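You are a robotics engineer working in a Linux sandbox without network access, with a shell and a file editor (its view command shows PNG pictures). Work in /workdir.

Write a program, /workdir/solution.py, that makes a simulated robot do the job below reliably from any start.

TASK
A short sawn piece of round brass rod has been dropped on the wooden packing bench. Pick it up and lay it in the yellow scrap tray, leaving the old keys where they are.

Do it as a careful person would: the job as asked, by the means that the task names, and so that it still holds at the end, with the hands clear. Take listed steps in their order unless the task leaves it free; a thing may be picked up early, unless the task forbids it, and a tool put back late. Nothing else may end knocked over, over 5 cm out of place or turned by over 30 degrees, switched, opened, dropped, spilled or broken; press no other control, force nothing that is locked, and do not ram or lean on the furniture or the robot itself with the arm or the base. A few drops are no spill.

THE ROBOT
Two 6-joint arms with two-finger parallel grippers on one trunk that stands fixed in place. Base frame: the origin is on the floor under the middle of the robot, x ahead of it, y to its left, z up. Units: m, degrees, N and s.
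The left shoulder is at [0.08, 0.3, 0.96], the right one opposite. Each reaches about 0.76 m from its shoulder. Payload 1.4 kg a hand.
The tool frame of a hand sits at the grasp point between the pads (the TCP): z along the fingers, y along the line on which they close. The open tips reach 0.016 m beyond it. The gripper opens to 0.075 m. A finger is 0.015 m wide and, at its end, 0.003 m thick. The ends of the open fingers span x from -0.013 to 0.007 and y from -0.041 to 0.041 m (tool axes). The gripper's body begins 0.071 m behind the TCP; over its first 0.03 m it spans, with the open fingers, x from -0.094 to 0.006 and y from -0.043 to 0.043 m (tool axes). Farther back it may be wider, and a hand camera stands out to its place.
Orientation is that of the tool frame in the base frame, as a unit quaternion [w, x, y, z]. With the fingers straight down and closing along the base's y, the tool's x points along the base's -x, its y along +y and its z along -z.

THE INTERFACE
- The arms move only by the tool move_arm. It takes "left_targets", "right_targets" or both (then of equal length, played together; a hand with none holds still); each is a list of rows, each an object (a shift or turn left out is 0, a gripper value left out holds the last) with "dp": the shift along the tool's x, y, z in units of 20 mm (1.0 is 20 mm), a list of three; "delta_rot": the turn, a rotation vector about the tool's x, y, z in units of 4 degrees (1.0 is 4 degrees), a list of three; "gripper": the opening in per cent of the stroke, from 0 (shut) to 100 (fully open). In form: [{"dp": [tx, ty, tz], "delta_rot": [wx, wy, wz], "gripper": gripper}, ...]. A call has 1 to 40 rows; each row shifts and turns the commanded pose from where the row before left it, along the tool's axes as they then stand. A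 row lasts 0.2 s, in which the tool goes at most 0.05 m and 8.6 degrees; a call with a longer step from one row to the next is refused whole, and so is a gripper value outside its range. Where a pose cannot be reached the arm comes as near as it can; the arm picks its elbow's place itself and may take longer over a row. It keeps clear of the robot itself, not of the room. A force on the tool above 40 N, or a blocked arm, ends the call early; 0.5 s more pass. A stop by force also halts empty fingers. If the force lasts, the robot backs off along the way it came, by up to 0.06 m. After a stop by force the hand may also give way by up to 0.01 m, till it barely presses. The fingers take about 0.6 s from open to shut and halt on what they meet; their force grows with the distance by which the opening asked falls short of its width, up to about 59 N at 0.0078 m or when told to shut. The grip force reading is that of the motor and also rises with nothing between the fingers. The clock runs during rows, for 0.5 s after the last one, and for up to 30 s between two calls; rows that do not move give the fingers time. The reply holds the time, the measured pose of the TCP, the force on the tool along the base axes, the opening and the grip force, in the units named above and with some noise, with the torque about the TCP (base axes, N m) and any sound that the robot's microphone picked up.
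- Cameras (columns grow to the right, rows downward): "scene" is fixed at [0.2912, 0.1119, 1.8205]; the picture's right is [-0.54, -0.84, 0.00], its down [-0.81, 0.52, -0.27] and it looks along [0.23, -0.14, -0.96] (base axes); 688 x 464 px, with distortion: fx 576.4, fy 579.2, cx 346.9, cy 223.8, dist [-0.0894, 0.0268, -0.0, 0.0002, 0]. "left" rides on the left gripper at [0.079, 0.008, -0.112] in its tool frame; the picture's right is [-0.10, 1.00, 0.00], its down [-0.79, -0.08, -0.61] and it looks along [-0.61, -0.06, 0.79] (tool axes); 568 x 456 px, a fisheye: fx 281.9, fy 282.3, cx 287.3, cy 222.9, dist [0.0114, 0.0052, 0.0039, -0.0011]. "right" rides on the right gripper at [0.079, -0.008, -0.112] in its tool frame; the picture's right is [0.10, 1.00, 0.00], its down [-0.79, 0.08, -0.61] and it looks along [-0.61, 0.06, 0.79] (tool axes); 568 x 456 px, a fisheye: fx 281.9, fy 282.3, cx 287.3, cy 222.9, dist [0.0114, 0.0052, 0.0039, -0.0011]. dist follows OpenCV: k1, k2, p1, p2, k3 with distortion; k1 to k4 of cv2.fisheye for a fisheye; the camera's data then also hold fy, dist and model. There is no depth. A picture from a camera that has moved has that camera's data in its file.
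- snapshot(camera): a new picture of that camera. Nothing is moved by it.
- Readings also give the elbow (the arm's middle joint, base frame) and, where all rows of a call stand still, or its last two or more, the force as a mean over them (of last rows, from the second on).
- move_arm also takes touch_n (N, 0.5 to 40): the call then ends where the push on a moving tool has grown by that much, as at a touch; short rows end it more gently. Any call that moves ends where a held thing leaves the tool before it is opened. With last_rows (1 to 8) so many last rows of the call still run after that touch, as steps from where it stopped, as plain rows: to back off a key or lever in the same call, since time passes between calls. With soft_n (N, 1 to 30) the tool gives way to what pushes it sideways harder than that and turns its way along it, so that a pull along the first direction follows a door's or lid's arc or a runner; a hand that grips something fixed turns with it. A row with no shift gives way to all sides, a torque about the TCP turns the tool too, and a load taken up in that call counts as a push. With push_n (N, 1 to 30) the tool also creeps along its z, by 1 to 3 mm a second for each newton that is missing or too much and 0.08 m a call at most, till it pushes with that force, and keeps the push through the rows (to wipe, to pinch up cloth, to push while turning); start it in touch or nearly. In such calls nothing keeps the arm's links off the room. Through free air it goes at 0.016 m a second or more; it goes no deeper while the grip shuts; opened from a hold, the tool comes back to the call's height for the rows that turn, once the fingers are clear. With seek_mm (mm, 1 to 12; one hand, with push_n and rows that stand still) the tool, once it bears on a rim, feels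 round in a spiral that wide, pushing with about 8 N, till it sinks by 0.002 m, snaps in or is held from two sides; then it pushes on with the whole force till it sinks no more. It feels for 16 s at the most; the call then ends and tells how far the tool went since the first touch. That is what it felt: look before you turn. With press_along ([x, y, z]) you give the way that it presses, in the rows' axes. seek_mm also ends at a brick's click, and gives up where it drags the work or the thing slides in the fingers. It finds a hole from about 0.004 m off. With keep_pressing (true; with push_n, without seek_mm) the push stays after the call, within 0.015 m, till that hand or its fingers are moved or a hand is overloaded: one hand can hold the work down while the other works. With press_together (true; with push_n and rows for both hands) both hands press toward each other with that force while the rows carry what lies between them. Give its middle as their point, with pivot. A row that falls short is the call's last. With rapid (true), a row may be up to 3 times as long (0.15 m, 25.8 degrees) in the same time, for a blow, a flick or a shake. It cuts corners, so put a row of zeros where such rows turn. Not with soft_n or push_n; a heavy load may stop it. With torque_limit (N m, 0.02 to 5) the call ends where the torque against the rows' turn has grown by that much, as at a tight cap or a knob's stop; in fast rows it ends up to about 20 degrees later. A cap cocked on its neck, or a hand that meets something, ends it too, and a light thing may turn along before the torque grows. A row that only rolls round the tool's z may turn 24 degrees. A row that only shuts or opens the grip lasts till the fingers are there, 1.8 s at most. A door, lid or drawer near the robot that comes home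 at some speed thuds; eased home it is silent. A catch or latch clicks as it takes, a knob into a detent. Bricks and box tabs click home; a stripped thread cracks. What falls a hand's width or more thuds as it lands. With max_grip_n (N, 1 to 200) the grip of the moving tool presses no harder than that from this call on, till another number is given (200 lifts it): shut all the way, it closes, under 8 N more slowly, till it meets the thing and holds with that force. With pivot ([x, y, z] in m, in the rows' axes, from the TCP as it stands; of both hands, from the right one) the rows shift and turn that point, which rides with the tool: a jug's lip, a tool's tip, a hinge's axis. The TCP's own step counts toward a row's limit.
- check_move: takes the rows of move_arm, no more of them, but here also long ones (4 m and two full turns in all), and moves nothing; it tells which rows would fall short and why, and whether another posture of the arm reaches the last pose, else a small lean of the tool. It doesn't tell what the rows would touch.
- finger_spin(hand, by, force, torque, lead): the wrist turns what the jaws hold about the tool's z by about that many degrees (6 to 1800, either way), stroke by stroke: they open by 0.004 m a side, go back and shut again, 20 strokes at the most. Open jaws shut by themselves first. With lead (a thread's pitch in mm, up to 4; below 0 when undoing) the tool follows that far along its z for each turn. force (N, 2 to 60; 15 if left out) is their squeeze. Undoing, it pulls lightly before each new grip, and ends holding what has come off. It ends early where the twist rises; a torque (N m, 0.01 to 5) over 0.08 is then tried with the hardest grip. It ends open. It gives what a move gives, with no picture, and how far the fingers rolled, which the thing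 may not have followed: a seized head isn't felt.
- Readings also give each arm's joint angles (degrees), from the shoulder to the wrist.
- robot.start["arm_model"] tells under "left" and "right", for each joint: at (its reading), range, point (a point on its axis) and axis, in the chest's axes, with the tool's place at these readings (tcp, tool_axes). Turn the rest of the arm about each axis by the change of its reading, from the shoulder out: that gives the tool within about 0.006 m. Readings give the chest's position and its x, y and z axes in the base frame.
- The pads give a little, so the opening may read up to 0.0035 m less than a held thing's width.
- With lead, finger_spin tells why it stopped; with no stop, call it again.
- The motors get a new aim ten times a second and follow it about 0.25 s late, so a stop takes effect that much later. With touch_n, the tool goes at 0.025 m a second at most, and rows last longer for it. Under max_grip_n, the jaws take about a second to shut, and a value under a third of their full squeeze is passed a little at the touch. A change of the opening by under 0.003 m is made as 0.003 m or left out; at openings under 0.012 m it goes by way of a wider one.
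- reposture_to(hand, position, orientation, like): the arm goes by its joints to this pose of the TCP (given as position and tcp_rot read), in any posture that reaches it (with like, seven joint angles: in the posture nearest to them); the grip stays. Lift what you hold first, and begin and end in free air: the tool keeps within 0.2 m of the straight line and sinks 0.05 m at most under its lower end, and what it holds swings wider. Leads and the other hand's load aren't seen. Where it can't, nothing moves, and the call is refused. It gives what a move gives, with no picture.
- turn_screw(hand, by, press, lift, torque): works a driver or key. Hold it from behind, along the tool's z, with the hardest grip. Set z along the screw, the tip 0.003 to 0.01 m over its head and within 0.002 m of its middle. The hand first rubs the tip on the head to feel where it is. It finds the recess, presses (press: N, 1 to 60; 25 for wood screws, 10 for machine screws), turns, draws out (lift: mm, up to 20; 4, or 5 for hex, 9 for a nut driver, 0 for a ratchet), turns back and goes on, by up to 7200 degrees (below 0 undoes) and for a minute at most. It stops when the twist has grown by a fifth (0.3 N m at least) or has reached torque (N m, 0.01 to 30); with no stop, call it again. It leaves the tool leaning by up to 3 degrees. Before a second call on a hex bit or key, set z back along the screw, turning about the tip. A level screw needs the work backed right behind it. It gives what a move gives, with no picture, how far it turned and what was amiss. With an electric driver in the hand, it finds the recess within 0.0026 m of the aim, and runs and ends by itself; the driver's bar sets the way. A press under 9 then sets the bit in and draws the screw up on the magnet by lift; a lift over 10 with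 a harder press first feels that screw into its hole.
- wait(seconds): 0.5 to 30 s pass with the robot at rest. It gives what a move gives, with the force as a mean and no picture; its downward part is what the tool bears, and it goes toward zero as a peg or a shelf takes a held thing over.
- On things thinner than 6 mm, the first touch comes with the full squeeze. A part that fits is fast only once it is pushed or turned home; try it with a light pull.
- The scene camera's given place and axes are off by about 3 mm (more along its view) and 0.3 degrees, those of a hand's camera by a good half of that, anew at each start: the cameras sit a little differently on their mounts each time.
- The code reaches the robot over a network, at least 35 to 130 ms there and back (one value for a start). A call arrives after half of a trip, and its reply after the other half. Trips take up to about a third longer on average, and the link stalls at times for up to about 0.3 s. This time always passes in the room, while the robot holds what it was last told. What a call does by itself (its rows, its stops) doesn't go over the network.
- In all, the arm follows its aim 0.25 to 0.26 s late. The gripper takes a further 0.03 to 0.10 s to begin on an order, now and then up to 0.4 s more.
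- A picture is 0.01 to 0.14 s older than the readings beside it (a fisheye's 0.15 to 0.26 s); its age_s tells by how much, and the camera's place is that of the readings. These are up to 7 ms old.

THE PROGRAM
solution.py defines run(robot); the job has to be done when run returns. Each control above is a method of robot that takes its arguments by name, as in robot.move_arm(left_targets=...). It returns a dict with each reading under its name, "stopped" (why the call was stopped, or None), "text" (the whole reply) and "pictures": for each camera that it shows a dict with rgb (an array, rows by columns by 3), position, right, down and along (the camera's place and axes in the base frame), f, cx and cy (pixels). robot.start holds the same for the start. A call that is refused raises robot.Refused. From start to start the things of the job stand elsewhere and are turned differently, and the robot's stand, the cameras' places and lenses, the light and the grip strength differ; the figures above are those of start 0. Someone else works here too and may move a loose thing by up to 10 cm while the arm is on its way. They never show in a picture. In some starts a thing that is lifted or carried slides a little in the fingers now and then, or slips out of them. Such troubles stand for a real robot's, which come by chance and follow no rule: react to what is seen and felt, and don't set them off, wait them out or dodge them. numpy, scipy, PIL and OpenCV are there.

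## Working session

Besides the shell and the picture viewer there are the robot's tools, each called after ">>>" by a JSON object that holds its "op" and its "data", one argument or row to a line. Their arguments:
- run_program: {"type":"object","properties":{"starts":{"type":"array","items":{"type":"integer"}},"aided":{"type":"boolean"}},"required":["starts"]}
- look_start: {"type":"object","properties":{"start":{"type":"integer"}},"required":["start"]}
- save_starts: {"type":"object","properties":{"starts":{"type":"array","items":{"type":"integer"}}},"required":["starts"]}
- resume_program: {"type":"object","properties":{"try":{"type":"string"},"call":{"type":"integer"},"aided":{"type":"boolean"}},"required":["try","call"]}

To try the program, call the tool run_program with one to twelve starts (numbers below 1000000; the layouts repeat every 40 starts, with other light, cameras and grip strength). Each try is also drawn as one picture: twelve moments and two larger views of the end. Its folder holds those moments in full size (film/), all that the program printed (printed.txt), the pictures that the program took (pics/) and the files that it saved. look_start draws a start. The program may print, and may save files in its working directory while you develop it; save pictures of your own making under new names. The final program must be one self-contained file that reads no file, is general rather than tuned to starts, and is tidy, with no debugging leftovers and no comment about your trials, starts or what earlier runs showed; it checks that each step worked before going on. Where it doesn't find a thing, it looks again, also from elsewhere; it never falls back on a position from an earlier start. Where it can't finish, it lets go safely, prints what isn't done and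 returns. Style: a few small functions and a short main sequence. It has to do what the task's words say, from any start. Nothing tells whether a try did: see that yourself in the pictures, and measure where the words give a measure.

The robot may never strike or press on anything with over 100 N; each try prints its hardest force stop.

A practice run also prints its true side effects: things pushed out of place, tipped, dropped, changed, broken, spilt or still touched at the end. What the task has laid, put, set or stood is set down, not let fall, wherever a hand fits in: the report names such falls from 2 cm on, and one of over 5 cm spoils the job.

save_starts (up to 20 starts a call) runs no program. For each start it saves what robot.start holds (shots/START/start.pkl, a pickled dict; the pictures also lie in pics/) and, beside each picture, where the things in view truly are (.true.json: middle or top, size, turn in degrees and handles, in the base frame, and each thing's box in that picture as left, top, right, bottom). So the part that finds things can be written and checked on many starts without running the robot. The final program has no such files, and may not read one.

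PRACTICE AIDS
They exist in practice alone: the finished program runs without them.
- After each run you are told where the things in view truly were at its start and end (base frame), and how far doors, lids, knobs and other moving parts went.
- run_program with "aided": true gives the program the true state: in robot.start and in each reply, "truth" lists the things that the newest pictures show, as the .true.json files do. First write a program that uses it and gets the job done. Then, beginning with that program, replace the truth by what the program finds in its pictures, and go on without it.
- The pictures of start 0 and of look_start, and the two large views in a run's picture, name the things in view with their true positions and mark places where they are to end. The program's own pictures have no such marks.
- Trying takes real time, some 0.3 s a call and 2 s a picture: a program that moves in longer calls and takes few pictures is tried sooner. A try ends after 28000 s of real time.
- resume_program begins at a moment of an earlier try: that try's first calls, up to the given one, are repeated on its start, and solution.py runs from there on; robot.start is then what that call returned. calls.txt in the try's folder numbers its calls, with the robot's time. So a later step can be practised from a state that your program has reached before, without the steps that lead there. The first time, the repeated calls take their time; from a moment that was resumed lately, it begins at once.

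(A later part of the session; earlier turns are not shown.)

```bash
cd /workdir && wc -l dev/main.py && sed -n 1,380p dev/main.py
```

```text
752 dev/main.py
"""Pick the brass rod off the bench and lay it in the yellow scrap tray.

Each round looks at the bench and does one thing: it carries the rod to the tray, or to
a clear spot where the other arm can take over, or draws it nearer if it is out of reach,
or nudges the tray aside if the rod has come to lie against it.

A pose is [x, y, z, heading, tilt, lean] in m and degrees. The fingers close across the
heading; tilt swings their tips toward the heading, lean swings them to its left.
"""
from collections import namedtuple

import cv2
import numpy as np
from scipy.interpolate import RegularGridInterpolator
from scipy.spatial.transform import Rotation

BENCH = 0.88                    # height of the bench top
ROD_LENGTH, ROD_RADIUS = 0.08, 0.006
TRAY_SIZE, TRAY_RIM = np.array([0.15, 0.11]), 0.03
STROKE = 0.075                  # the gripper's full opening
REACH = 0.508                   # shoulder to wrist, with the elbow still a little bent
CARRY, TRAVEL = 0.06, 0.1       # heights at which the rod and an empty hand cross the bench
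PRESS = 0.022                   # how far the aim runs ahead of a sinking hand
TOO_HIGH = 0.02                 # a hand that stops this far over its goal rests on something else
YELLOW = 0.15                   # yellowness from which a place is surely not wood
ROUNDS = 20
UP = np.array([0, 0, 1.0, 0, 0, 0])
FINGERS_DOWN = np.diag([-1.0, 1.0, -1.0])
CELL = 0.002                    # pictures are laid flat on a grid of this pitch
GRID = np.stack(np.meshgrid(np.arange(0.1, 0.95, CELL), np.arange(-0.9, 0.9, CELL), indexing="ij"), -1)

Thing = namedtuple("Thing", "xy heading score", defaults=[0])
Scene = namedtuple("Scene", "rod tray room rod_seen", defaults=[True])
Grip = namedtuple("Grip", "cost hand pose offset opening")
Stroke = namedtuple("Stroke", "cost hand pose shift")


class Setback(Exception):
    """A step did not work; the next round begins with a new look."""


class Impasse(Exception):
    """Further rounds would not help."""


# ---------------------------------------------------------------- geometry

def direction(degrees):
    return np.stack([np.cos(np.radians(degrees)), np.sin(np.radians(degrees))], -1)


def bearing(vector):
    return np.degrees(np.arctan2(vector[..., 1], vector[..., 0]))


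def length(vector):
    return np.linalg.norm(vector, axis=-1)


def line_angle(degrees):
    """The same line's angle within -90 to 90 degrees."""
    return (degrees + 90) % 180 - 90


def beyond_outline(thing, xy, size=TRAY_SIZE):
    """How far points lie outside a thing's oblong outline; below 0 inside it."""
    local = (xy - thing.xy) @ direction(thing.heading + np.array([0, 90])).T
    beyond = abs(local) - np.divide(size, 2)
    return np.maximum(beyond[..., 0], beyond[..., 1])


def ends(rod):
    return rod.xy + np.outer([-0.5, 0.5], ROD_LENGTH * direction(rod.heading))


def orientation(pose):
    angles = pose[..., [3, 5, 4]] * [1, 1, -1]
    return Rotation.from_euler("ZXY", angles, degrees=True).as_matrix() @ FINGERS_DOWN


def level(distance, heading):
    """A level shift of a pose."""
    return distance * direction(heading) @ np.eye(2, 6)


def at_height(pose, z):
    return pose + (z - pose[2]) * UP


def combinations(*values):
    return [column.ravel() for column in np.meshgrid(*values, indexing="ij")]


# ---------------------------------------------------------------- seeing

def top_view(picture, height):
    """The picture laid flat at a height over the bench; NaN where it shows nothing."""
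    points = np.dstack([GRID, np.full(GRID.shape[:2], BENCH + height)]) - picture["position"]
    x, y, z = (points @ picture[axis] for axis in ("right", "down", "along"))
    k, off_axis = picture["dist"], np.hypot(x, y) + 1e-9
    if picture["model"] == "fisheye":
        angle = np.arctan2(off_axis, z)
        radius = angle * np.polyval([k[3], k[2], k[1], k[0], 1], angle ** 2)
    else:
        slope = off_axis / z
        radius = slope * np.polyval([k[4], k[1], k[0], 1], slope ** 2)
    column = picture["cx"] + picture["f"] * radius * x / off_axis
    row = picture["cy"] + picture["fy"] * radius * y / off_axis
    rgb = cv2.GaussianBlur(np.float32(picture["rgb"]), (0, 0), 0.7)
    return cv2.remap(rgb, np.float32(column), np.float32(row), cv2.INTER_LINEAR, borderValue=(np.nan,) * 3)


def yellowness(picture, height, focus=None):
    """Map of how much yellower than the bench's wood each place is, whatever the light.

    The wood gives the commonest shade in the yellower half of the work area, or of the area round a focus.
    """
    _, green, blue = np.log(top_view(picture, height) + 8).transpose(2, 0, 1)
    shade = green - blue
    area = abs(length(GRID) - 0.7) < 0.2 if focus is None else length(GRID - focus) < 0.1
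    sample = shade[area & np.isfinite(shade)]
    if not sample.size:
        raise Setback("the camera does not show the bench")
    steps = np.float32(np.percentile(sample, np.arange(45, 101)))
    return shade - steps[(steps[12:] - steps[:-12]).argmin() + 6]


def fine_detail(picture, height):
    """Map of how much each place differs from its close surroundings, in any colour."""
    shades = np.log(top_view(picture, height) + 8)
    return 3 * abs(shades - cv2.GaussianBlur(shades, (0, 0), 1.5)).max(-1)


def shifted(image, offset):
    """A map's value at every place plus an offset."""
    return np.roll(image, tuple(-np.round(offset / CELL).astype(int)), (0, 1))


def find_bar(contrast, allowed, span=ROD_LENGTH, headings=range(0, 180, 5)):
    """The rod-wide ridge that stands out over the whole span (a key is too short), or None."""
    levelled = np.clip(np.nan_to_num(contrast), -0.03, YELLOW)
    without_glints = cv2.morphologyEx(levelled, cv2.MORPH_CLOSE, np.ones((3, 3)))
    smooth = cv2.GaussianBlur(without_glints, (0, 0), 1)
    best, best_score = None, 0.045
    for heading in headings:
        along, aside = direction(heading), 0.013 * direction(heading + 90)
        ridge = smooth - np.maximum(shifted(smooth, aside), shifted(smooth, -aside))
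        piece = sum(shifted(ridge, step * along) for step in (-0.003, 0, 0.003)) / 3
        pieces = [shifted(piece, step * span * along) for step in np.linspace(-0.41, 0.41, 5)]
        score = np.min(pieces, 0) * allowed
        if score.max() > best_score:
            peak = GRID.reshape(-1, 2)[score.argmax()]
            crest = (score > 0.7 * score.max()) & (length(GRID - peak) < span / 2)
            best_score = score.max()
            best = Thing(GRID[crest].mean(0), heading, best_score)
    find_bar.score = best_score
    return best


def find_tray(picture, last=None):
    """The yellow patch with the tray's outline. Given its last place, a hand may hide most of it."""
    yellow = yellowness(picture, TRAY_RIM / 2)
    # What looks like wood counts little against it, since the tray looks the same in a hand's shadow.
    evidence = np.float32((yellow > YELLOW) - 0.3 * (abs(yellow) < 0.07))
    spill = np.float32((yellow > YELLOW) | np.isnan(yellow) & (last is None))
    window = GRID[:121, :121] - GRID[60, 60]
    best, best_score = None, 0.72 if last is None else -0.1
    for heading in range(0, 180, 3):
        outside = beyond_outline(Thing(0, heading), window)
        inside, around = np.float32(outside < 0.002), np.float32(abs(outside - 0.016) < 0.01)
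        score = (cv2.filter2D(evidence, -1, inside) - 2 * cv2.filter2D(spill, -1, around)) / inside.sum()
        if last is not None:
            shift = length(GRID - last.xy)
            score = score - 0.002 * abs(line_angle(heading - last.heading)) - 1.5 * shift - (shift > 0.15)
        if score.max() > best_score:
            best, best_score = Thing(GRID.reshape(-1, 2)[score.argmax()], heading), score.max()
    find_tray.score = best_score
    return best


def seen_through(eye, height, other_height):
    """Where a camera's lines of sight to the grid at one height pass another height."""
    return GRID + (eye[:2] - GRID) * (other_height - height) / (eye[2] - BENCH - height)


def bench_beside(tray, eye):
    """Map of the places that lie outside the tray and that its walls do not hide from a camera."""
    at_rim = seen_through(eye, ROD_RADIUS, TRAY_RIM)
    return np.minimum(beyond_outline(tray, GRID), beyond_outline(tray, at_rim)) > 0.006


def near_large_patch(yellow, margin):
    """Map of the places on or near a yellow patch that is too large to be the rod."""
    _, patch, sizes, _ = cv2.connectedComponentsWithStats(np.uint8(yellow > YELLOW))
    large = (patch > 0) & (sizes[patch, cv2.CC_STAT_AREA] * CELL ** 2 > 5 * ROD_LENGTH * ROD_RADIUS)
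    return cv2.distanceTransform(np.uint8(~large), cv2.DIST_C, 3) * CELL < margin


def find_on_bench(picture, tray=None, allowed=True):
    """A yellowish bar that is not cut off by the view or part of a larger patch. A known tray is left out first."""
    outside = bench_beside(tray, picture["position"]) if tray else True
    yellow = np.where(outside, np.nan_to_num(yellowness(picture, ROD_RADIUS), nan=1), -1)
    return find_bar(yellow, allowed & outside & ~near_large_patch(yellow, 0.007))


def find_in_tray(picture, tray):
    """The rod within the walls, where it is the only thing on a smooth floor, unless a grey arm is in the way."""
    at_floor = seen_through(picture["position"], TRAY_RIM, 0)
    inside = np.maximum(beyond_outline(tray, GRID), beyond_outline(tray, at_floor)) < -0.013
    arms = cv2.erode(np.uint8(yellowness(picture, TRAY_RIM) < -0.1), np.ones((7, 7)))
    if not arms[inside].any():
        return find_bar(fine_detail(picture, TRAY_RIM) * inside, inside, 0.06)


def find_rod(picture, tray, overview):
    """The clearest sight of the rod, or None.

    In later views a strip of a large yellow thing may pass for it, so those of the first overview are left out.
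    A hand's camera, whose tilt is uncertain, is trusted close by only.
    """
    allowed = picture is overview or ~near_large_patch(yellowness(overview, ROD_RADIUS), 0.05)
    if picture["model"] == "fisheye":
        return find_on_bench(picture, None, allowed & (length(GRID - picture["position"][:2]) < 0.33))
    sights = find_on_bench(picture, tray, allowed), find_in_tray(picture, tray)
    return max(filter(None, sights), key=lambda rod: rod.score, default=None)


def bare_room(picture, rod):
    """A function that gives the distance from points to the nearest key or other thing, the rod apart."""
    yellow = cv2.medianBlur(np.nan_to_num(yellowness(picture, 0), nan=-1), 5)
    bare = (yellow > -0.15) & (yellow < 0.1) | (beyond_outline(rod, GRID, (ROD_LENGTH, 2 * ROD_RADIUS)) < 0.012)
    distance = cv2.distanceTransform(np.uint8(bare), cv2.DIST_L2, 3) * np.float64(CELL)
    return RegularGridInterpolator((GRID[:, 0, 0], GRID[0, :, 1]), distance, bounds_error=False, fill_value=0)


# ---------------------------------------------------------------- planning

def wrist_place(shoulder, pose):
    """How far out from and above the shoulder the wrist is, and whether its joints are within their ranges."""
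    axes = orientation(pose)
    x, y, z = axes[..., 0], axes[..., 1], axes[..., 2]
    joint = pose[..., :3] - 0.1663 * z - 0.044 * x - [*shoulder, 0.96]
    outward = joint[..., :2] / length(joint[..., :2])[..., None]
    pitch = np.arctan2(-z[..., 2], (z[..., :2] * outward).sum(-1))
    yaw_axis = np.concatenate([outward * np.sin(pitch)[..., None], np.cos(pitch)[..., None]], -1)
    roll = np.degrees(np.arctan2((y * yaw_axis).sum(-1), -(x * yaw_axis).sum(-1)))
    out, up = length(joint[..., :2]) - 0.02 - 0.074 * np.cos(pitch), joint[..., 2] + 0.074 * np.sin(pitch)
    distance = np.minimum(np.hypot(out, up), REACH)
    forearm_rise = np.arcsin(up / distance) - np.arccos(distance / 0.516)
    return out, up, (abs(roll) < 110) & (np.degrees(pitch + forearm_rise) < 100) & (distance > 0.3)


def touching(xy, heading, tilt, lean):
    """Poses with the fingertips on the bench and the axis of a rod at xy between them."""
    pose = np.column_stack([xy, 0 * heading, heading, tilt, lean])
    axes = orientation(pose)
    height = abs(axes[:, 2]) @ [0.007, 0.0085, 0.016]
    pose[:, :3] += axes[:, :, 2] * ((height - ROD_RADIUS) / axes[:, 2, 2])[:, None]
    pose[:, 2] += BENCH + ROD_RADIUS
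    return pose


def hand_points(pose, opening):
    """Points at the fingertips, along the fingers' outer edges, and under the gripper's body and camera."""
    fingers = [(x, side * (opening / 2 + 0.003 + 0.025 * k), 0.016 - 0.072 * k)
               for k in np.linspace(0, 1, 9) for side in (-1, 1) for x in (-0.011, 0.007)]
    body = [(x, y, -0.071) for x in (-0.094, -0.044, 0.006) for y in (-0.043, 0.043)]
    camera = [(x, y, z) for x, z in ((0.05, -0.1), (0.091, -0.103), (0.104, -0.119)) for y in (-0.02, 0.02)]
    points = pose[:, None, :3] + np.array(fingers + body + camera) @ orientation(pose).transpose(0, 2, 1)
    return points[:, :4], points[:, :len(fingers)], points[:, len(fingers):]


def over(value, allowance, scale):
    """A cost that grows once a value passes its allowance."""
    return (np.maximum(value - allowance, 0) / scale) ** 2


def wall_gap(points, tray, side=1):
    """How far points stay from the tray's wall, from outside or (side -1) inside; below 0 they would push it."""
    aside, above = side * beyond_outline(tray, points[..., :2]), points[..., 2] - BENCH - TRAY_RIM
    return np.where((aside > 0) & (above > 0), np.hypot(aside, above), np.maximum(aside, above)).min(1)


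def pose_cost(hand, pose, opening, tray, least_gap=-0.008):
    """The cost of stretching the arm and of bringing the hand near the bench or the tray's wall."""
    out, up, allowed = wrist_place(hand.shoulder, pose)
    allowed &= wrist_place(hand.shoulder, pose + (TRAVEL - 0.015) * UP)[2]
    distance = np.hypot(out, up)
    tips, fingers, body = hand_points(pose, opening)
    # Both fingers must come down on the same side of the wall, or they would pinch it.
    side = np.sign(beyond_outline(tray, tips[:, :1, :2]))
    tray_gap = np.minimum(wall_gap(fingers, tray, side), wall_gap(body, tray))
    bench_gap = body[..., 2].min(1) - BENCH
    allowed &= (distance < REACH) & (wall_gap(tips, tray, side) > 0.003) & (tray_gap > least_gap) & (bench_gap > 0.004)
    cost = (over(distance, 0.49, 0.012) + over(-bench_gap, -0.04, 0.012)
            + over(-tray_gap, -0.025, 0.008) + over(-tray_gap, -0.006, 0.002))
    return np.where(allowed, cost, np.inf)


def tray_goals(tray):
    """Rows of x, y, heading and cost: ways for the rod to lie in the tray, best far from its walls."""
    along, across, turn = combinations(np.arange(-3, 4) * 0.01, np.arange(-2, 3) * 0.01, np.arange(-90, 90, 10))
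    xy = tray.xy + np.column_stack([along, across]) @ direction(tray.heading + np.array([0, 90]))
    half = ROD_LENGTH / 2 * direction(tray.heading + turn)
    gap = -np.maximum(beyond_outline(tray, xy + half), beyond_outline(tray, xy - half))
    return np.column_stack([xy, tray.heading + turn, over(-gap, -0.037, 0.009)])[gap > 0.014]


def bench_goals(scene, taker):
    """The same for clear spots on the bench, best where the taker can pick the rod up with ease.

    They keep well back from the front edge, since wood that shows below it looks like more bench.
    """
    spots = GRID[::5, ::10].reshape(-1, 2)
    room, room_in_front = scene.room(spots), scene.room(spots - 0.07 * direction(bearing(spots)))
    clear = (room > 0.05) & (room_in_front > 0.02) & (beyond_outline(scene.tray, spots) > 0.05)
    index, skew = combinations(np.flatnonzero(clear), np.arange(-45, 46, 15))
    xy = spots[index]
    away = xy - taker.shoulder
    cost = (3 + over(length(away), 0.56, 0.04) + over(-length(away), -0.45, 0.03) + (skew / 30) ** 2
            + over(-room[index], -0.08, 0.02) + over(-room_in_front[index], -0.06, 0.015)
            + over(length(xy - scene.rod.xy), 0, 0.4))
    return np.column_stack([xy, bearing(away) + skew, cost])[cost.argsort()[:600]]


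def plan_laying(hand, tilt, offset, goals, tray):
    """Cost and pose of the best way to lay a rod down whose middle lies an offset ahead of the fingers."""
    index, lean = combinations(np.arange(len(goals)), np.arange(-45, 46, 15))
    xy, heading, cost = goals[index, :2], goals[index, 2], goals[index, 3]
    outward = bearing(xy - hand.shoulder)
    heading = outward + line_angle(heading - outward)
    pose = touching(xy - offset * direction(heading), heading, tilt + 0 * lean, lean)
    cost = cost + (lean / 35) ** 2 + pose_cost(hand, pose, 0.02, tray)
    return cost.min(), pose[cost.argmin()]


def plan_grip(hand, tilt, offset, scene):
    """The best grip with this tilt and offset. The rod may lie askew: the closing fingers turn it."""
    rod = scene.rod
    turn, lean = combinations(np.arange(-90, 91, 5), np.arange(-20, 21, 4))
    heading = bearing(rod.xy - hand.shoulder) + turn
    skew = line_angle(heading - rod.heading)
    # A leaning hand sweeps the bench with its lower finger only, so the rod has to lie on that side.
    aside = 0.025 * np.sin(np.radians(lean))[:, None] * direction(heading + 90)
    pose = touching(rod.xy - offset * direction(heading - skew) + aside, heading, tilt + 0 * lean, lean)
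    # The upper fingertip must still reach down beside the rod, which lies the wider the more it is askew.
    width = 2 * ROD_RADIUS * (1 + abs(np.sin(np.radians(skew)))) / np.maximum(np.cos(np.radians(skew)), 0.1)
    upper_tip = (width + 0.003) * abs(np.sin(np.radians(lean)))
    # The rod's ends swing and shoot forward as it is turned, so they need room.
    turned = pose[:, None, :2] + (offset + ROD_LENGTH * np.array([[-0.5], [0.5]])) * direction(heading)[:, None]
    swing_cost = over(-scene.room(turned).min(1), -0.05 * abs(np.sin(np.radians(skew))), 0.008)
    common_cost = swing_cost + (upper_tip / 0.003) ** 2 + (offset / 0.015) ** 2
    grips = []
    for opening, penalty in ((0.07, 0), (0.045, 2), (0.03, 4), (0.021, 10)):
        cost = common_cost + penalty + (skew * 0.07 / opening / 25) ** 2
        cost += over(-scene.room(hand_points(pose, opening)[0][..., :2]).min(1), -0.016, 0.006)
        cost += pose_cost(hand, pose, opening, scene.tray)
        cost[(abs(skew) > 46) | (upper_tip > 0.0062)] = np.inf
        grips.append(Grip(cost.min(), hand, pose[cost.argmin()], offset, opening))
    return min(grips, key=lambda grip: grip.cost)


def all_goals(hands, scene):
    taker = min(hands, key=lambda hand: length(scene.tray.xy - hand.shoulder))
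    in_tray, on_bench = tray_goals(scene.tray), bench_goals(scene, taker)
    on_bench[:, 3] += min(plan_laying(taker, tilt, 0.01, in_tray, scene.tray)[0] for tilt in (15, 30, 45))
    return np.vstack([in_tray, on_bench])


def choose_grip(hands, scene, limit):
    """The grip that makes picking up and laying down easiest together, or None if all cost more than a limit."""
    goals = all_goals(hands, scene)
    grips = [plan_grip(hand, tilt, offset, scene)
             for hand in hands for tilt in (0, 10, 20, 30, 35, 40, 45) for offset in (-0.02, 0, 0.01, 0.02)]
    limit = min(limit, max(10, 2 + min(grip.cost for grip in grips)))
    return min((grip for grip in grips if grip.cost < limit), default=None,
               key=lambda grip: grip.cost + plan_laying(grip.hand, grip.pose[4], grip.offset, goals, scene.tray)[0])


def plan_drawing(hand, scene):
```

```bash
cd /workdir && sed -n 381,800p dev/main.py
```

```text
    """The best way to lay the shut fingers over a far rod, or over its near end, and draw it in."""
    rod = scene.rod
    swing, side, lean, offset, overlap = combinations(
        np.arange(-40, 41, 5), [-1, 1], np.arange(32, 69, 3), np.arange(6) * 0.01, [0.012, 0.02, 0.03])
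    outward = bearing(rod.xy - hand.shoulder)
    along = direction(outward + line_angle(rod.heading - outward))
    tips = rod.xy - offset[:, None] * along + overlap[:, None] * direction(outward + swing)
    pose = np.column_stack([tips, BENCH + 0.013 + 0 * side, outward + swing - 90 * side, 0 * side, lean * side])
    pose[:, :3] -= 0.016 * orientation(pose)[:, :, 2]
    pull = level(-np.clip(length(rod.xy - hand.shoulder) - 0.56, 0.06, 0.12), outward + swing)
    cost = (offset / 0.015) ** 2 + ((0.03 - overlap) / 0.008) ** 2 + (swing / 15) ** 2
    for part in (0, 0.5, 1):
        room = scene.room(np.linspace(*ends(rod), 3) + part * pull[:, None, :2]).min(1)
        cost += pose_cost(hand, pose + part * pull, 0, scene.tray, least_gap=0.022) / 6
        cost += np.where(room > 0, over(-room, -0.025, 0.008), np.inf)
    return Stroke(cost.min(), hand, pose[cost.argmin()], pull[cost.argmin()])


def easiest(plan, hands, scene):
    """The stroke of the hand that can do it more easily, or None if neither can."""
    stroke = min((plan(hand, scene) for hand in hands), key=lambda stroke: stroke.cost)
    return stroke if stroke.cost < np.inf else None


def choose_drawing(hands, scene):
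    if all(length(scene.rod.xy - hand.shoulder) > 0.6 for hand in hands):
        return easiest(plan_drawing, hands, scene)


def plan_nudge(hand, scene):
    """The best way to put the shut fingers into the tray and push it away from the rod by its opposite wall."""
    tray = scene.tray
    normals, depths = tray.heading + np.arange(0, 360, 90), np.tile(TRAY_SIZE, 2) / 2
    wall = (direction(normals) @ (tray.xy - scene.rod.xy) / depths).argmax()
    turn, tilt, lean = combinations(np.arange(-60, 61, 15), np.arange(0, 46, 15), np.arange(-30, 31, 15))
    pose = touching(np.tile(tray.xy, (len(turn), 1)), bearing(tray.xy - hand.shoulder) + turn, tilt, lean) + 0.006 * UP
    fingers = hand_points(pose, 0)[1]
    ahead = (fingers[..., :2] - tray.xy) @ direction(normals[wall]) * (fingers[..., 2] < BENCH + TRAY_RIM)
    pose += level(depths[wall] - ahead.max(1, keepdims=True) - 0.012, normals[wall])
    push = level(0.035, normals[wall])
    cost = pose_cost(hand, pose, 0, tray) + pose_cost(hand, pose + push, 0, tray._replace(xy=tray.xy + push[:2]))
    cost += (lean / 35) ** 2 + (turn / 60) ** 2
    return Stroke(cost.min(), hand, pose[cost.argmin()], push)


def choose_nudge(hands, scene, nudged_from):
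    """A nudge if the rod lies by the tray's wall or has gone from sight, as it does against it.

    The tray has to stay near its place, so a nudge is repeated only while the earlier ones have done little.
    """
    needed = not scene.rod_seen or 0 < beyond_outline(scene.tray, scene.rod.xy) < 0.026
    if needed and len(nudged_from) < 3 and all(length(scene.tray.xy - xy) < 0.016 for xy in nudged_from):
        return easiest(plan_nudge, hands, scene)


# ---------------------------------------------------------------- moving

class Hand:
    """One arm. It keeps track of its aim, the commanded pose, since rows are steps from that."""

    def __init__(self, robot, name):
        self.robot, self.name, self.reading = robot, name, robot.start
        self.shoulder = np.array([0.06, 0.3 if name == "left" else -0.3])
        self.take_aim_from_reading()
        self.outward = bearing(self.pose[:2] - self.shoulder)
        self.last_grip = self.pose

    def read(self, what):
        return np.array(self.reading[f"{self.name}_{what}"])

    def look(self, camera):
        return self.robot.snapshot(camera=camera)["pictures"][camera]

    def measured(self):
        return self.read("position"), Rotation.from_quat(np.roll(self.read("tcp_rot"), -1)).as_matrix()

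    def take_aim_from_reading(self):
        position, axes = self.aim = self.measured()
        heading, lean, tilt = Rotation.from_matrix(axes @ FINGERS_DOWN).as_euler("ZXY", degrees=True)
        self.pose = np.array([*position, heading, -tilt, lean])

    def is_off_aim(self):
        position, axes = self.measured()
        turn = Rotation.from_matrix(self.aim[1].T @ axes).as_rotvec(degrees=True)
        return length(position - self.aim[0]) > 0.021 or length(turn) > 3.5

    def row_to(self, pose):
        """The row that takes the aim to a pose, drawn in where the arm would come too near straight."""
        out, up, _ = wrist_place(self.shoulder, pose)
        excess = max(out - np.sqrt(REACH ** 2 - up ** 2), 0)
        position = (pose - level(excess, bearing(pose[:2] - self.shoulder)))[:3]
        (last_position, last_axes), axes = self.aim, orientation(pose)
        self.aim, self.pose = (position, axes), pose
        return {"dp": (last_axes.T @ (position - last_position) / 0.02).tolist(),
                "delta_rot": (Rotation.from_matrix(last_axes.T @ axes).as_rotvec(degrees=True) / 4).tolist()}

    def send(self, rows):
        for first in range(0, len(rows), 40):
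            try:
                self.reading = self.robot.move_arm(**{f"{self.name}_targets": rows[first:first + 40]})
                trouble = self.reading["stopped"]
            except self.robot.Refused as refusal:
                trouble = f"refused: {refusal}"
            if trouble:
                self.take_aim_from_reading()
                raise Setback(f"a move of the {self.name} arm ended early ({trouble})")

    def move(self, *poses, step=0.025, opening=None):
        rows = []
        for pose in poses:
            way = abs(pose - self.pose)
            count = int(max(length(way[:3]) / step, way[3:].sum() / 7)) + 1
            rows += [self.row_to(between) for between in np.linspace(self.pose, pose, count + 1)[1:]]
        if opening is not None:
            rows[0]["gripper"] = 100 * min(opening / STROKE, 1)
        self.send(rows)

    def fly(self, *poses, **manner):
        """Move through free air and make sure of arriving: the robot resets an aim that it cannot follow."""
        self.move(*poses, **manner)
        if self.is_off_aim():
            self.take_aim_from_reading()
            self.move(poses[-1], step=0.012)
        if self.is_off_aim():
            raise Setback(f"the {self.name} hand does not get to its place")

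    def travel(self, pose, opening=None):
        """Go to a pose by way of a height above everything on the bench."""
        self.fly(at_height(self.pose, BENCH + TRAVEL))
        self.fly(at_height(pose, BENCH + TRAVEL), pose, opening=opening)

    def stand_out(self, distance, height, swing=0, tilt=0):
        heading = self.outward + swing
        pose = np.array([*self.shoulder + distance * direction(heading), BENCH + height, heading, tilt, 0])
        if not np.allclose(self.pose, pose):
            self.travel(pose)

    def hover(self, pose):
        """Cross to a pose at carrying height, and wait over it just higher than the tray's rim."""
        if not np.allclose(self.pose, pose + 0.04 * UP):
            self.fly(at_height(self.pose, pose[2] + CARRY), pose + CARRY * UP, step=0.02)
            self.move(pose + 0.04 * UP)

    def sink(self, pose):
        """Go down at a pose until the hand stops following; returns how far over the pose that is.

        The aim never runs far ahead of the hand, so the soft joints press with a few newtons only.
        """
        self.move(pose + 0.02 * UP, step=0.01)
        before = np.inf
        while -0.025 < (height := self.read("position")[2] - pose[2]) < before - 0.002:
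            self.move(pose + (height - PRESS) * UP, step=0.007)
            before = height
        return height

    def lift(self, inward=0):
        """Go up a little too far and back, which leaves the joints' friction no slack downward."""
        pose = at_height(self.pose, self.read("position")[2] + CARRY) + level(inward, bearing(self.pose))
        self.fly(pose + 0.015 * UP, pose, step=0.012)

    def shut(self):
        """Shut gently. A leaning hand sinks meanwhile, so that its lower finger stays on the bench."""
        start, opening = self.pose, min(self.read("gripper_width"), STROKE)
        self.last_grip = at_height(start, self.read("position")[2])
        sink = (opening / 2 - ROD_RADIUS) * abs(self.aim[1][2, 1])
        rows = [dict(self.row_to(start - part * sink * UP), gripper=100 * (1 - part) * opening / STROKE)
                for part in np.arange(1, 8) / 8]
        self.send(rows + [{"gripper": 0}, {}])

    def let_go(self):
        """Stop pressing down, then open."""
        self.move(at_height(self.pose, self.read("position")[2] - 0.006), step=0.008)
        self.move(self.pose, self.pose, opening=self.read("gripper_width") + 0.017)
        if self.holds_something():
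            raise Setback(f"the {self.name} hand did not open")

    def holds_something(self):
        return self.read("gripper_width") > 0.002 and self.read("gripper_force") > 12

    def holds_rod(self):
        return 0.007 < self.read("gripper_width") < 0.0135

    def check_hold(self):
        if not self.holds_rod():
            raise Setback(f"the rod has left the {self.name} hand")


# ---------------------------------------------------------------- steps

def has_moved(before, after):
    return length(after.xy - before.xy) > 0.012 or abs(line_angle(after.heading - before.heading)) > 12


def sideways_error(hand, rod):
    """How far to the side of its place the hand's camera sees the rod; None if it is not there.

    Only the bearing is used: the camera's tilt is too uncertain to judge distance by.
    """
    picture = hand.look(hand.name)
    eye = np.array(picture["position"][:2])
    distance, ahead = length(rod.xy - eye), bearing(rod.xy - eye)
    aside = (GRID - eye) @ direction(ahead + 90) * distance / length(GRID - eye)
    in_line = (abs(aside) < 0.035) & (abs((GRID - eye) @ direction(ahead) / distance - 1.25) < 0.7)
    seen = find_bar(yellowness(picture, ROD_RADIUS, rod.xy), in_line, 0.055, rod.heading + np.arange(-20, 21, 5))
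    if seen:
        return level(distance * np.sin(np.radians(bearing(seen.xy - eye) - ahead)), ahead + 90)


def line_up(hand, pose, opening, scene, retries):
    """Hover over a pose, make sure that nothing has moved meanwhile, and return the sideways correction.

    On a retry the rod has been seen twice in this place, so it need not show from under the hand.
    """
    hand.travel(pose + 0.05 * UP, opening=opening)
    error = sideways_error(hand, scene.rod)
    print("   sideways", error, find_bar.score, pose)
    picture = hand.look("scene")
    if has_moved(scene.tray, find_tray(picture, scene.tray) or scene.tray):
        raise Setback("the tray has moved")
    if not retries and (error is None or has_moved(scene.rod, find_on_bench(picture, scene.tray) or scene.rod)):
        raise Setback("the rod is no longer where it was")
    return 0 if error is None else error


def draw_nearer(drawing, scene, retries):
    """The fingertip is narrow and sits a little off its reading, so each retry aims and leans differently."""
    cost, hand, pose, pull = drawing
    print("   draw", hand.name, cost, pose, pull, retries)
    pose = pose + level((0, 0.011, -0.011)[retries % 3], pose[3])
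    pose[5] += np.sign(pose[5]) * (0, -5, 4)[retries // 3 % 3]
    line_up(hand, pose, 0, scene, retries)
    hand.sink(pose)
    hand.move(hand.pose + pull, step=0.008)


def nudge_tray(nudge):
    _, hand, pose, push = nudge
    print("   nudge", hand.name, nudge.cost, pose, push)
    hand.travel(pose + 0.04 * UP, opening=0)
    for part in (0, 1, 0.5):
        hand.move(pose + part * push, step=0.008)


def pick_up(grip, scene, retries):
    """Grip and lift the rod; returns how much higher than planned the bench was felt."""
    hand = grip.hand
    pose = grip.pose + grip.opening / 2 * abs(np.sin(np.radians(grip.pose[5]))) * UP
    pose += line_up(hand, pose, grip.opening, scene, retries)
    pose += level((0, 0.005, -0.005)[retries % 3], pose[3] + 90)
    hand.move(pose + 0.045 * UP)
    if hand.sink(pose) > TOO_HIGH and retries < 3:
        raise Setback(f"the {hand.name} hand came down on something")
    hand.shut()
    if not hand.holds_rod():
        hand.let_go()
        raise Setback(f"the {hand.name} hand missed the rod or caught something else with it")
    felt = hand.read("position")[2] - grip.pose[2]
    hand.lift(inward=0.02)      # over the bench and away from its edge
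    hand.check_hold()
    return felt


def carry(hands, grip, scene, felt):
    """Bring the rod over its goal, following the tray if that has moved; returns the pose to lay it down in."""
    hand = grip.hand
    for _ in range(2):
        cost, pose = plan_laying(hand, grip.pose[4], grip.offset, all_goals(hands, scene), scene.tray)
        print("   lay", cost, pose, "felt", felt, "rod", pose[:2] + grip.offset * direction(pose[3]), scene.tray)
        if cost == np.inf:
            break
        hand.hover(pose + felt * UP)
        hand.check_hold()
        tray = find_tray(hand.look("scene"), scene.tray) or scene.tray
        print("   tray", tray, find_tray.score)
        if not has_moved(scene.tray, tray):
            return pose + felt * UP
        scene = scene._replace(tray=tray)
    raise Setback("there is no place within reach to lay the rod")


def lay_down(hand, pose):
    """Let go only once the rod rests. Where it comes to rest high, as on the rim, try a little beside."""
    for shift in (0, -0.02, 0.02, 0):
        place = pose + level(shift, pose[3])
        hand.hover(place)
        height = hand.sink(place)
        print("   height", height)
        if height < TOO_HIGH:
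            break
    hand.let_go()
    hand.lift()


def clear_hands(hands):
    """Put back whatever a hand still holds, and draw both hands out of the view."""
    for hand in hands:
        if hand.holds_something():
            lay_down(hand, hand.last_grip)
        hand.stand_out(0.26, TRAVEL)


def views(hands):
    """Pictures of the bench: from above, then, as long as more are needed, with each hand out over it."""
    yield hands[0].look("scene")
    for hand in hands:
        for swing in (-35, 0, 35):
            hand.stand_out(0.42, 0.15, swing, tilt=20)
            yield hand.look("scene")
            yield hand.look(hand.name)
        clear_hands(hands)


def survey(hands, last):
    """Find the tray and the rod. The last round's scene helps where either of them is now hidden."""
    clear_hands(hands)
    tray = overview = None
    for picture in views(hands):
        overview = overview or picture
        tray = tray or find_tray(picture) or last and find_tray(picture, last.tray)
        rod = tray and find_rod(picture, tray, overview)
        print("   survey", rod, tray)
        if rod:
            clear_hands(hands)
            return Scene(rod, tray, bare_room(picture, rod))
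    if tray and last:
        return last._replace(tray=tray, rod_seen=False)
    raise Impasse(f"the {'rod' if tray else 'tray'} is nowhere to be seen")


def lies_in_tray(scene):
    return scene.rod_seen and beyond_outline(scene.tray, ends(scene.rod)).max() < -0.003


def bring_on(hands, scene, retries):
    """Take the rod one stage toward the tray."""
    if not scene.rod_seen:
        raise Impasse("the rod is no longer to be seen")
    drawing = choose_drawing(hands, scene)
    grip = choose_grip(hands, scene, limit=10 + drawing.cost if drawing else np.inf)
    if grip:
        print("   grip", grip.hand.name, round(grip.cost, 1), *grip[2:])
        felt = pick_up(grip, scene, retries)
        lay_down(grip.hand, carry(hands, grip, scene, felt))
    elif drawing:
        draw_nearer(drawing, scene, retries)
    else:
        raise Impasse("neither hand can get at the rod")


def run(robot):
    hands = [Hand(robot, "left"), Hand(robot, "right")]
    scene, retries, nudged_from = None, 0, []
    for rounds_left in range(ROUNDS, -1, -1):
        try:
            last, scene = scene, survey(hands, scene)
            if lies_in_tray(scene):
                print("Done: the rod lies in the yellow tray.")
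                return
            if not rounds_left:
                break
            retries = retries + 1 if last and not has_moved(last.rod, scene.rod) else 0
            if nudge := choose_nudge(hands, scene, nudged_from):
                nudged_from.append(scene.tray.xy)
                nudge_tray(nudge)
            else:
                bring_on(hands, scene, retries)
        except Setback as setback:
            print(f"Setback: {setback}.")
        except Impasse as impasse:
            print(f"Giving up: {impasse}.")
            break
    print("Not done: the rod has not been seen lying in the yellow tray.")
```

```bash
cd /workdir && ls runs | tail -30 && ls runs/039_1538 runs/039_1538/film && awk '!/travel\./ || /TRAY/' runs/039_1538/log.txt | cut -c1-220 | head -80; cat runs/039_1538/printed.txt | head -50
```

```text
035_start2056
035_start2057
035_start2058
035_start2059
035_start2060
035_start2061
035_start2062
035_start2063
036_start2048
037_start2048
038_start1480
038_start1483
038_start1484
038_start1487
038_start1488
038_start1489
038_start1492
038_start1507
038_start1508
038_start1518
039_start1487
039_start1507
039_start1520
039_start1522
039_start1529
039_start1537
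039_start1538
039_start1542
039_start1549
039_start1554ls: cannot access 'runs/039_1538': No such file or directory
ls: cannot access 'runs/039_1538/film': No such file or directory
cat: runs/039_1538/printed.txt: No such file or directory
```

```bash
cd /workdir && cat dev/spy.py dev/e11.py dev/mc.py dev/mc3.py dev/final.py
```

```text
import pickle, sys
np.set_printoptions(precision=4, suppress=True, linewidth=200)
_real_print = print
_lines = []
def print(*a):
    text = ' '.join(str(x) for x in a)
    _lines.append(text)
    if not text.startswith(' '): _real_print(text)
class Spy:
    def __init__(s, robot):
        s.robot, s.start, s.Refused, s.log, s.last = robot, robot.start, robot.Refused, [], robot.start
    def tr(s, r):
        o = ''
        for t in r.get('truth') or []:
            if t['name'] == 'plug follower': o += ' ROD %s y%s t%s' % (t['centre'], t['yaw'], t['tilt'])
            if t['name'] == 'brass scrap tray' and 'centre' in t and (t['centre'], t['yaw']) != getattr(s, 'tray', None): s.tray = (t['centre'], t['yaw']); o += ' TRAY %s y%s' % (t['centre'][:2], t['yaw'])
        return o
    def move_arm(s, **k):
        r = s.last = s.robot.move_arm(**k)
        f = sys._getframe(1); hand = f.f_locals['self']; h = hand.name
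        g = f.f_back
        while g.f_code.co_name in ('move', 'fly'): g = g.f_back
        who = g.f_code.co_name + '.%.1f' % length(Rotation.from_matrix(hand.aim[1].T @ Rotation.from_quat(np.roll(r[h + '_tcp_rot'], -1)).as_matrix()).as_rotvec(degrees=True))
        for key in r:
            if 'out of reach' in key: print('SHORT', who, r[key])
        e = np.round((np.array(r[h + '_position']) - hand.aim[0]) * 1e3)
        print(' %5.1f %s %-16s %s e%s F%s w%.4f g%.0f %s%s' % (r['t'], h[0], who, r[h + '_position'], e, np.round(r[h + '_wrist_force']), r[h + '_gripper_width'], r[h + '_gripper_force'], r['stopped'] or '', s.tr(r)))
        return r
    def snapshot(s, camera):
        r = s.robot.snapshot(camera=camera)
        f = sys._getframe(2)
        s.log.append((f.f_code.co_name, camera, r, s.last)); print('      snap', len(s.log) - 1, camera, s.tr(r))
        return r
    def __getattr__(s, n): return getattr(s.robot, n)
_resync = Hand.take_aim_from_reading
def _logged(self):
    if sys._getframe(1).f_code.co_name == 'fly': print('RESYNC', self.name, self.reading['t'])
    _resync(self)
Hand.take_aim_from_reading = _logged
_run = run
def run(robot):
    s = Spy(robot)
    try: _run(s)
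    finally:
        pickle.dump(s.log, open('log.pkl', 'wb'))
        open('log.txt', 'w').write('\n'.join(_lines) + '\n')


# practice only: the first carry leaves the rod by the tray's wall
_carry, _staged = carry, []
def carry(hands, grip, scene, felt):
    if _staged:
        return _carry(hands, grip, scene, felt)
    hand = grip.hand
    def truth():
        t = hand.reading["truth"]
        r = [x for x in t if x["name"] == "plug follower"]
        T = [x for x in t if x["name"] == "brass scrap tray" and "centre" in x]
        return (np.array(r[0]["centre"]) if r else None), (Thing(np.array(T[0]["centre"][:2]), T[0]["yaw"]) if T else scene.tray)
    tray = truth()[1]
    rng = np.random.default_rng(int(hand.reading["t"] * 1000))
    normals, depths = tray.heading + np.arange(0, 360, 90), np.tile(TRAY_SIZE, 2) / 2
    wall = (direction(normals) @ (scene.rod.xy - tray.xy) / depths).argmax()
    n = normals[wall]
    gap, twist = [(0.010, 0), (0.011, 0), (0.009, 0), (0.012, 40)][rng.integers(4)]
    goals = np.array([[*(tray.xy + (depths[wall] + gap) * direction(n) + a * direction(n + 90)), n + 90 + twist, abs(a) * 100]
                      for a in np.arange(-3, 4) * 0.01])
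    cost, pose = plan_laying(hand, grip.pose[4], grip.offset, goals, Thing(np.array([3, 3.0]), 0))
    if cost == np.inf:
        print("   cannot stage"); return _carry(hands, grip, scene, felt)
    _staged.append(1)
    try:
        hand.hover(pose + (felt + 0.005) * UP)
        for _ in range(4):
            rod = truth()[0]
            if rod is None: break
            error = depths[wall] + gap - (rod[:2] - tray.xy) @ direction(n)
            if abs(error) < 0.0015: break
            hand.move(hand.pose + level(error, n))
        hand.move(hand.pose, hand.pose, opening=0.02)
    except Setback:
        _staged.clear(); raise
    rod, tray = truth()
    raise Setback("STAGED gap %s twist %s -> %s" % (gap, twist, None if rod is None else (round(float(beyond_outline(tray, rod[:2])), 4), rod[2])))
import pickle,json,time,sys,re
from multiprocessing import Pool
from main import *
np.set_printoptions(precision=3,suppress=True,linewidth=200)
H=[type('H',(),dict(shoulder=np.array([.06,s]),name=n)) for s,n in((.3,'L'),(-.3,'R'))]
def chain(rod,tray,room,edge=0):
    out=''
    for k in range(5):
        sc=Scene(rod,tray,room); D=choose_drawing(H,sc); g=choose_grip(H,sc,10+D.cost if D else np.inf)
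        if g is None:
            if D is None: return False,out+' | NO DRAW r=%.3f'%min(length(rod.xy-h.shoulder) for h in H)
            c,h,q,pull=D; tip=q[:3]+.016*orientation(q)[:,2]
            if c==np.inf: return False,out+' | NO DRAW r=%.3f'%min(length(rod.xy-h.shoulder) for h in H)
            out+=' | DRAW %s %.1f b%d d%.3f tip %s'%(h.name,c,q[5],np.hypot(*wrist_place(h.shoulder,q)[:2]),np.round((tip[:2]-rod.xy)@direction(bearing(rod.xy-h.shoulder)+np.array([0,90])).T*1e3)); rod=Thing(rod.xy+.7*pull[:2],rod.heading)
            gap=beyond_outline(tray,rod.xy+np.outer([-.04,0,.04],direction(rod.heading))).min()
            if gap<0: out+=' HITS TRAY %.0f'%(gap*1e3)
            continue
        c,q=plan_laying(g.hand,g.pose[4],g.offset,all_goals(H,sc),tray)
        if c==np.inf: return False,out+' | NO LAY'
        xy=q[:2]+g.offset*direction(q[3]); ins=beyond_outline(tray,xy)<0
        out+=' | %s %.1f a%d b%d g%d s%d w%d > %s %.1f b%d'%(g.hand.name,g.cost,g.pose[4],g.pose[5],line_angle(g.pose[3]-rod.heading),g.offset*1e3,g.opening*1e3,'T' if ins else str(np.round(xy,2))+' EDGE%.0f TRAY%.0f'%(1e3*(xy[0]-edge),1e3*beyond_outline(tray,xy)),c,q[5])
        if ins: return True,out
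        rod=Thing(xy,q[3])
    return False,out+' LOOP'
def job(i):
    p=pickle.load(open(f'shots/{i}/start.pkl','rb'))['pictures']['scene']
    tray=find_tray(p); rod=find_on_bench(p,tray); room=bare_room(p,rod); rng=np.random.default_rng(i); res=[]
    cl=[x for x in json.load(open(f'shots/{i}/pics/000_scene.true.json'))['things'] if x['name']=='polishing cloth']; edge=cl[0]['centre'][0]-0.15 if cl else 0
    res.append((i,-1,*chain(rod,tray,room,edge),rod,tray))
    while len(res)<1+int(sys.argv[1]):
        r=Thing(rod.xy+rng.uniform(.04,.1)*direction(rng.uniform(0,360)),rod.heading)
        gap=beyond_outline(tray,r.xy+np.outer(np.linspace(-.04,.04,5),direction(r.heading))).min()
        if gap>.02: res.append((i,gap,*chain(r,tray,room,edge),r,tray))
    return res
if __name__=='__main__':
    R=sum(Pool().map(job,range(40)),[])
    for i,gap,ok,out,r,t in R:
        if gap<0 or not ok or 'HITS' in out or (gap<0 and 'DRAW' in out): print(i,'gap%.0f'%(gap*1e3),r.xy,r.heading,out)
    E=[int(m) for x in R for m in re.findall(r'EDGE(-?\d+)',x[3])]; print('edges',sorted(E)[:20],len(E))
    print(sum(x[2] for x in R),len(R),'draws',sum('DRAW' in x[3] for x in R))
# rods close to the tray: is there a plan, with nudges, for several clearances of a drawing stroke
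import pickle,json,sys,re,collections
from multiprocessing import Pool
import numpy as np
np.set_printoptions(precision=3,suppress=True,linewidth=200)
src=open('dev/main.py').read()
M={}; exec(re.sub(r'least_gap=0\.0\d+\) / 6','least_gap=%s) / 6'%sys.argv[1],src),M); globals().update({k:v for k,v in M.items() if k[0]!='_'})
H=[type('H',(),dict(shoulder=np.array([.06,s]),name=n)) for s,n in((.3,'L'),(-.3,'R'))]
def step(rod,tray,room):
    sc=Scene(rod,tray,room); D=choose_drawing(H,sc); g=choose_grip(H,sc,10+D.cost if D else np.inf)
    return ('grip',g.cost) if g else ('draw',D.cost) if D else ('none',0)
def job(i):
    cv2.setNumThreads(1)
    p=pickle.load(open(f'shots/{i}/start.pkl','rb'))['pictures']['scene']
    tray=find_tray(p); rod=find_on_bench(p,tray); room=bare_room(p,rod); rng=np.random.default_rng(i); res=[(i,-1,step(rod,tray,room),None)]
    while len(res)<4:
        r=Thing(rod.xy+rng.uniform(0,1)*(tray.xy-rod.xy)+rng.normal(0,.02,2),rod.heading+rng.uniform(-40,40))
        mid=beyond_outline(tray,r.xy); gap=beyond_outline(tray,r.xy+np.outer(np.linspace(-.04,.04,5),direction(r.heading))).min()
        if gap>.006 and .022<mid<.06:
            a=step(r,tray,room); b=None
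            if a[0]=='none' or a[1]>25:
                n=choose_nudge(H,Scene(r,tray,room,False)); b=n and step(r,tray._replace(xy=tray.xy+.022/.035*n.shift[:2]),room)
            res.append((i,mid,a,b))
    return res
if __name__=='__main__':
    R=sum(Pool(2).map(job,range(40)),[])
    print('starts',collections.Counter(r[2][0] for r in R if r[1]<0),'near',collections.Counter(r[2][0] for r in R if r[1]>0))
    for i,mid,a,b in R:
        if a[0]!='grip' or a[1]>25: print(i,'mid%.0f'%(mid*1e3),a[0],round(float(a[1]),1),'after nudge',b and (b[0],round(float(b[1]),1)))
"""Strip the debugging lines from dev/main.py and write solution.py."""
import re
s=open('dev/main.py').read()
s=s.replace('''        height = hand.sink(place)
        print("   height", height)
        if height < TOO_HIGH:''','''        if hand.sink(place) < TOO_HIGH:''')
s=s.replace("    cost, hand, pose, pull = drawing\n","    _, hand, pose, pull = drawing\n")
s=re.sub(r'(?m)^ *print\("   .*\n','',s)
s=re.sub(r'(?m)^ *find_(bar|tray)\.score = .*\n','',s)
open('solution.py','w').write(s)
```

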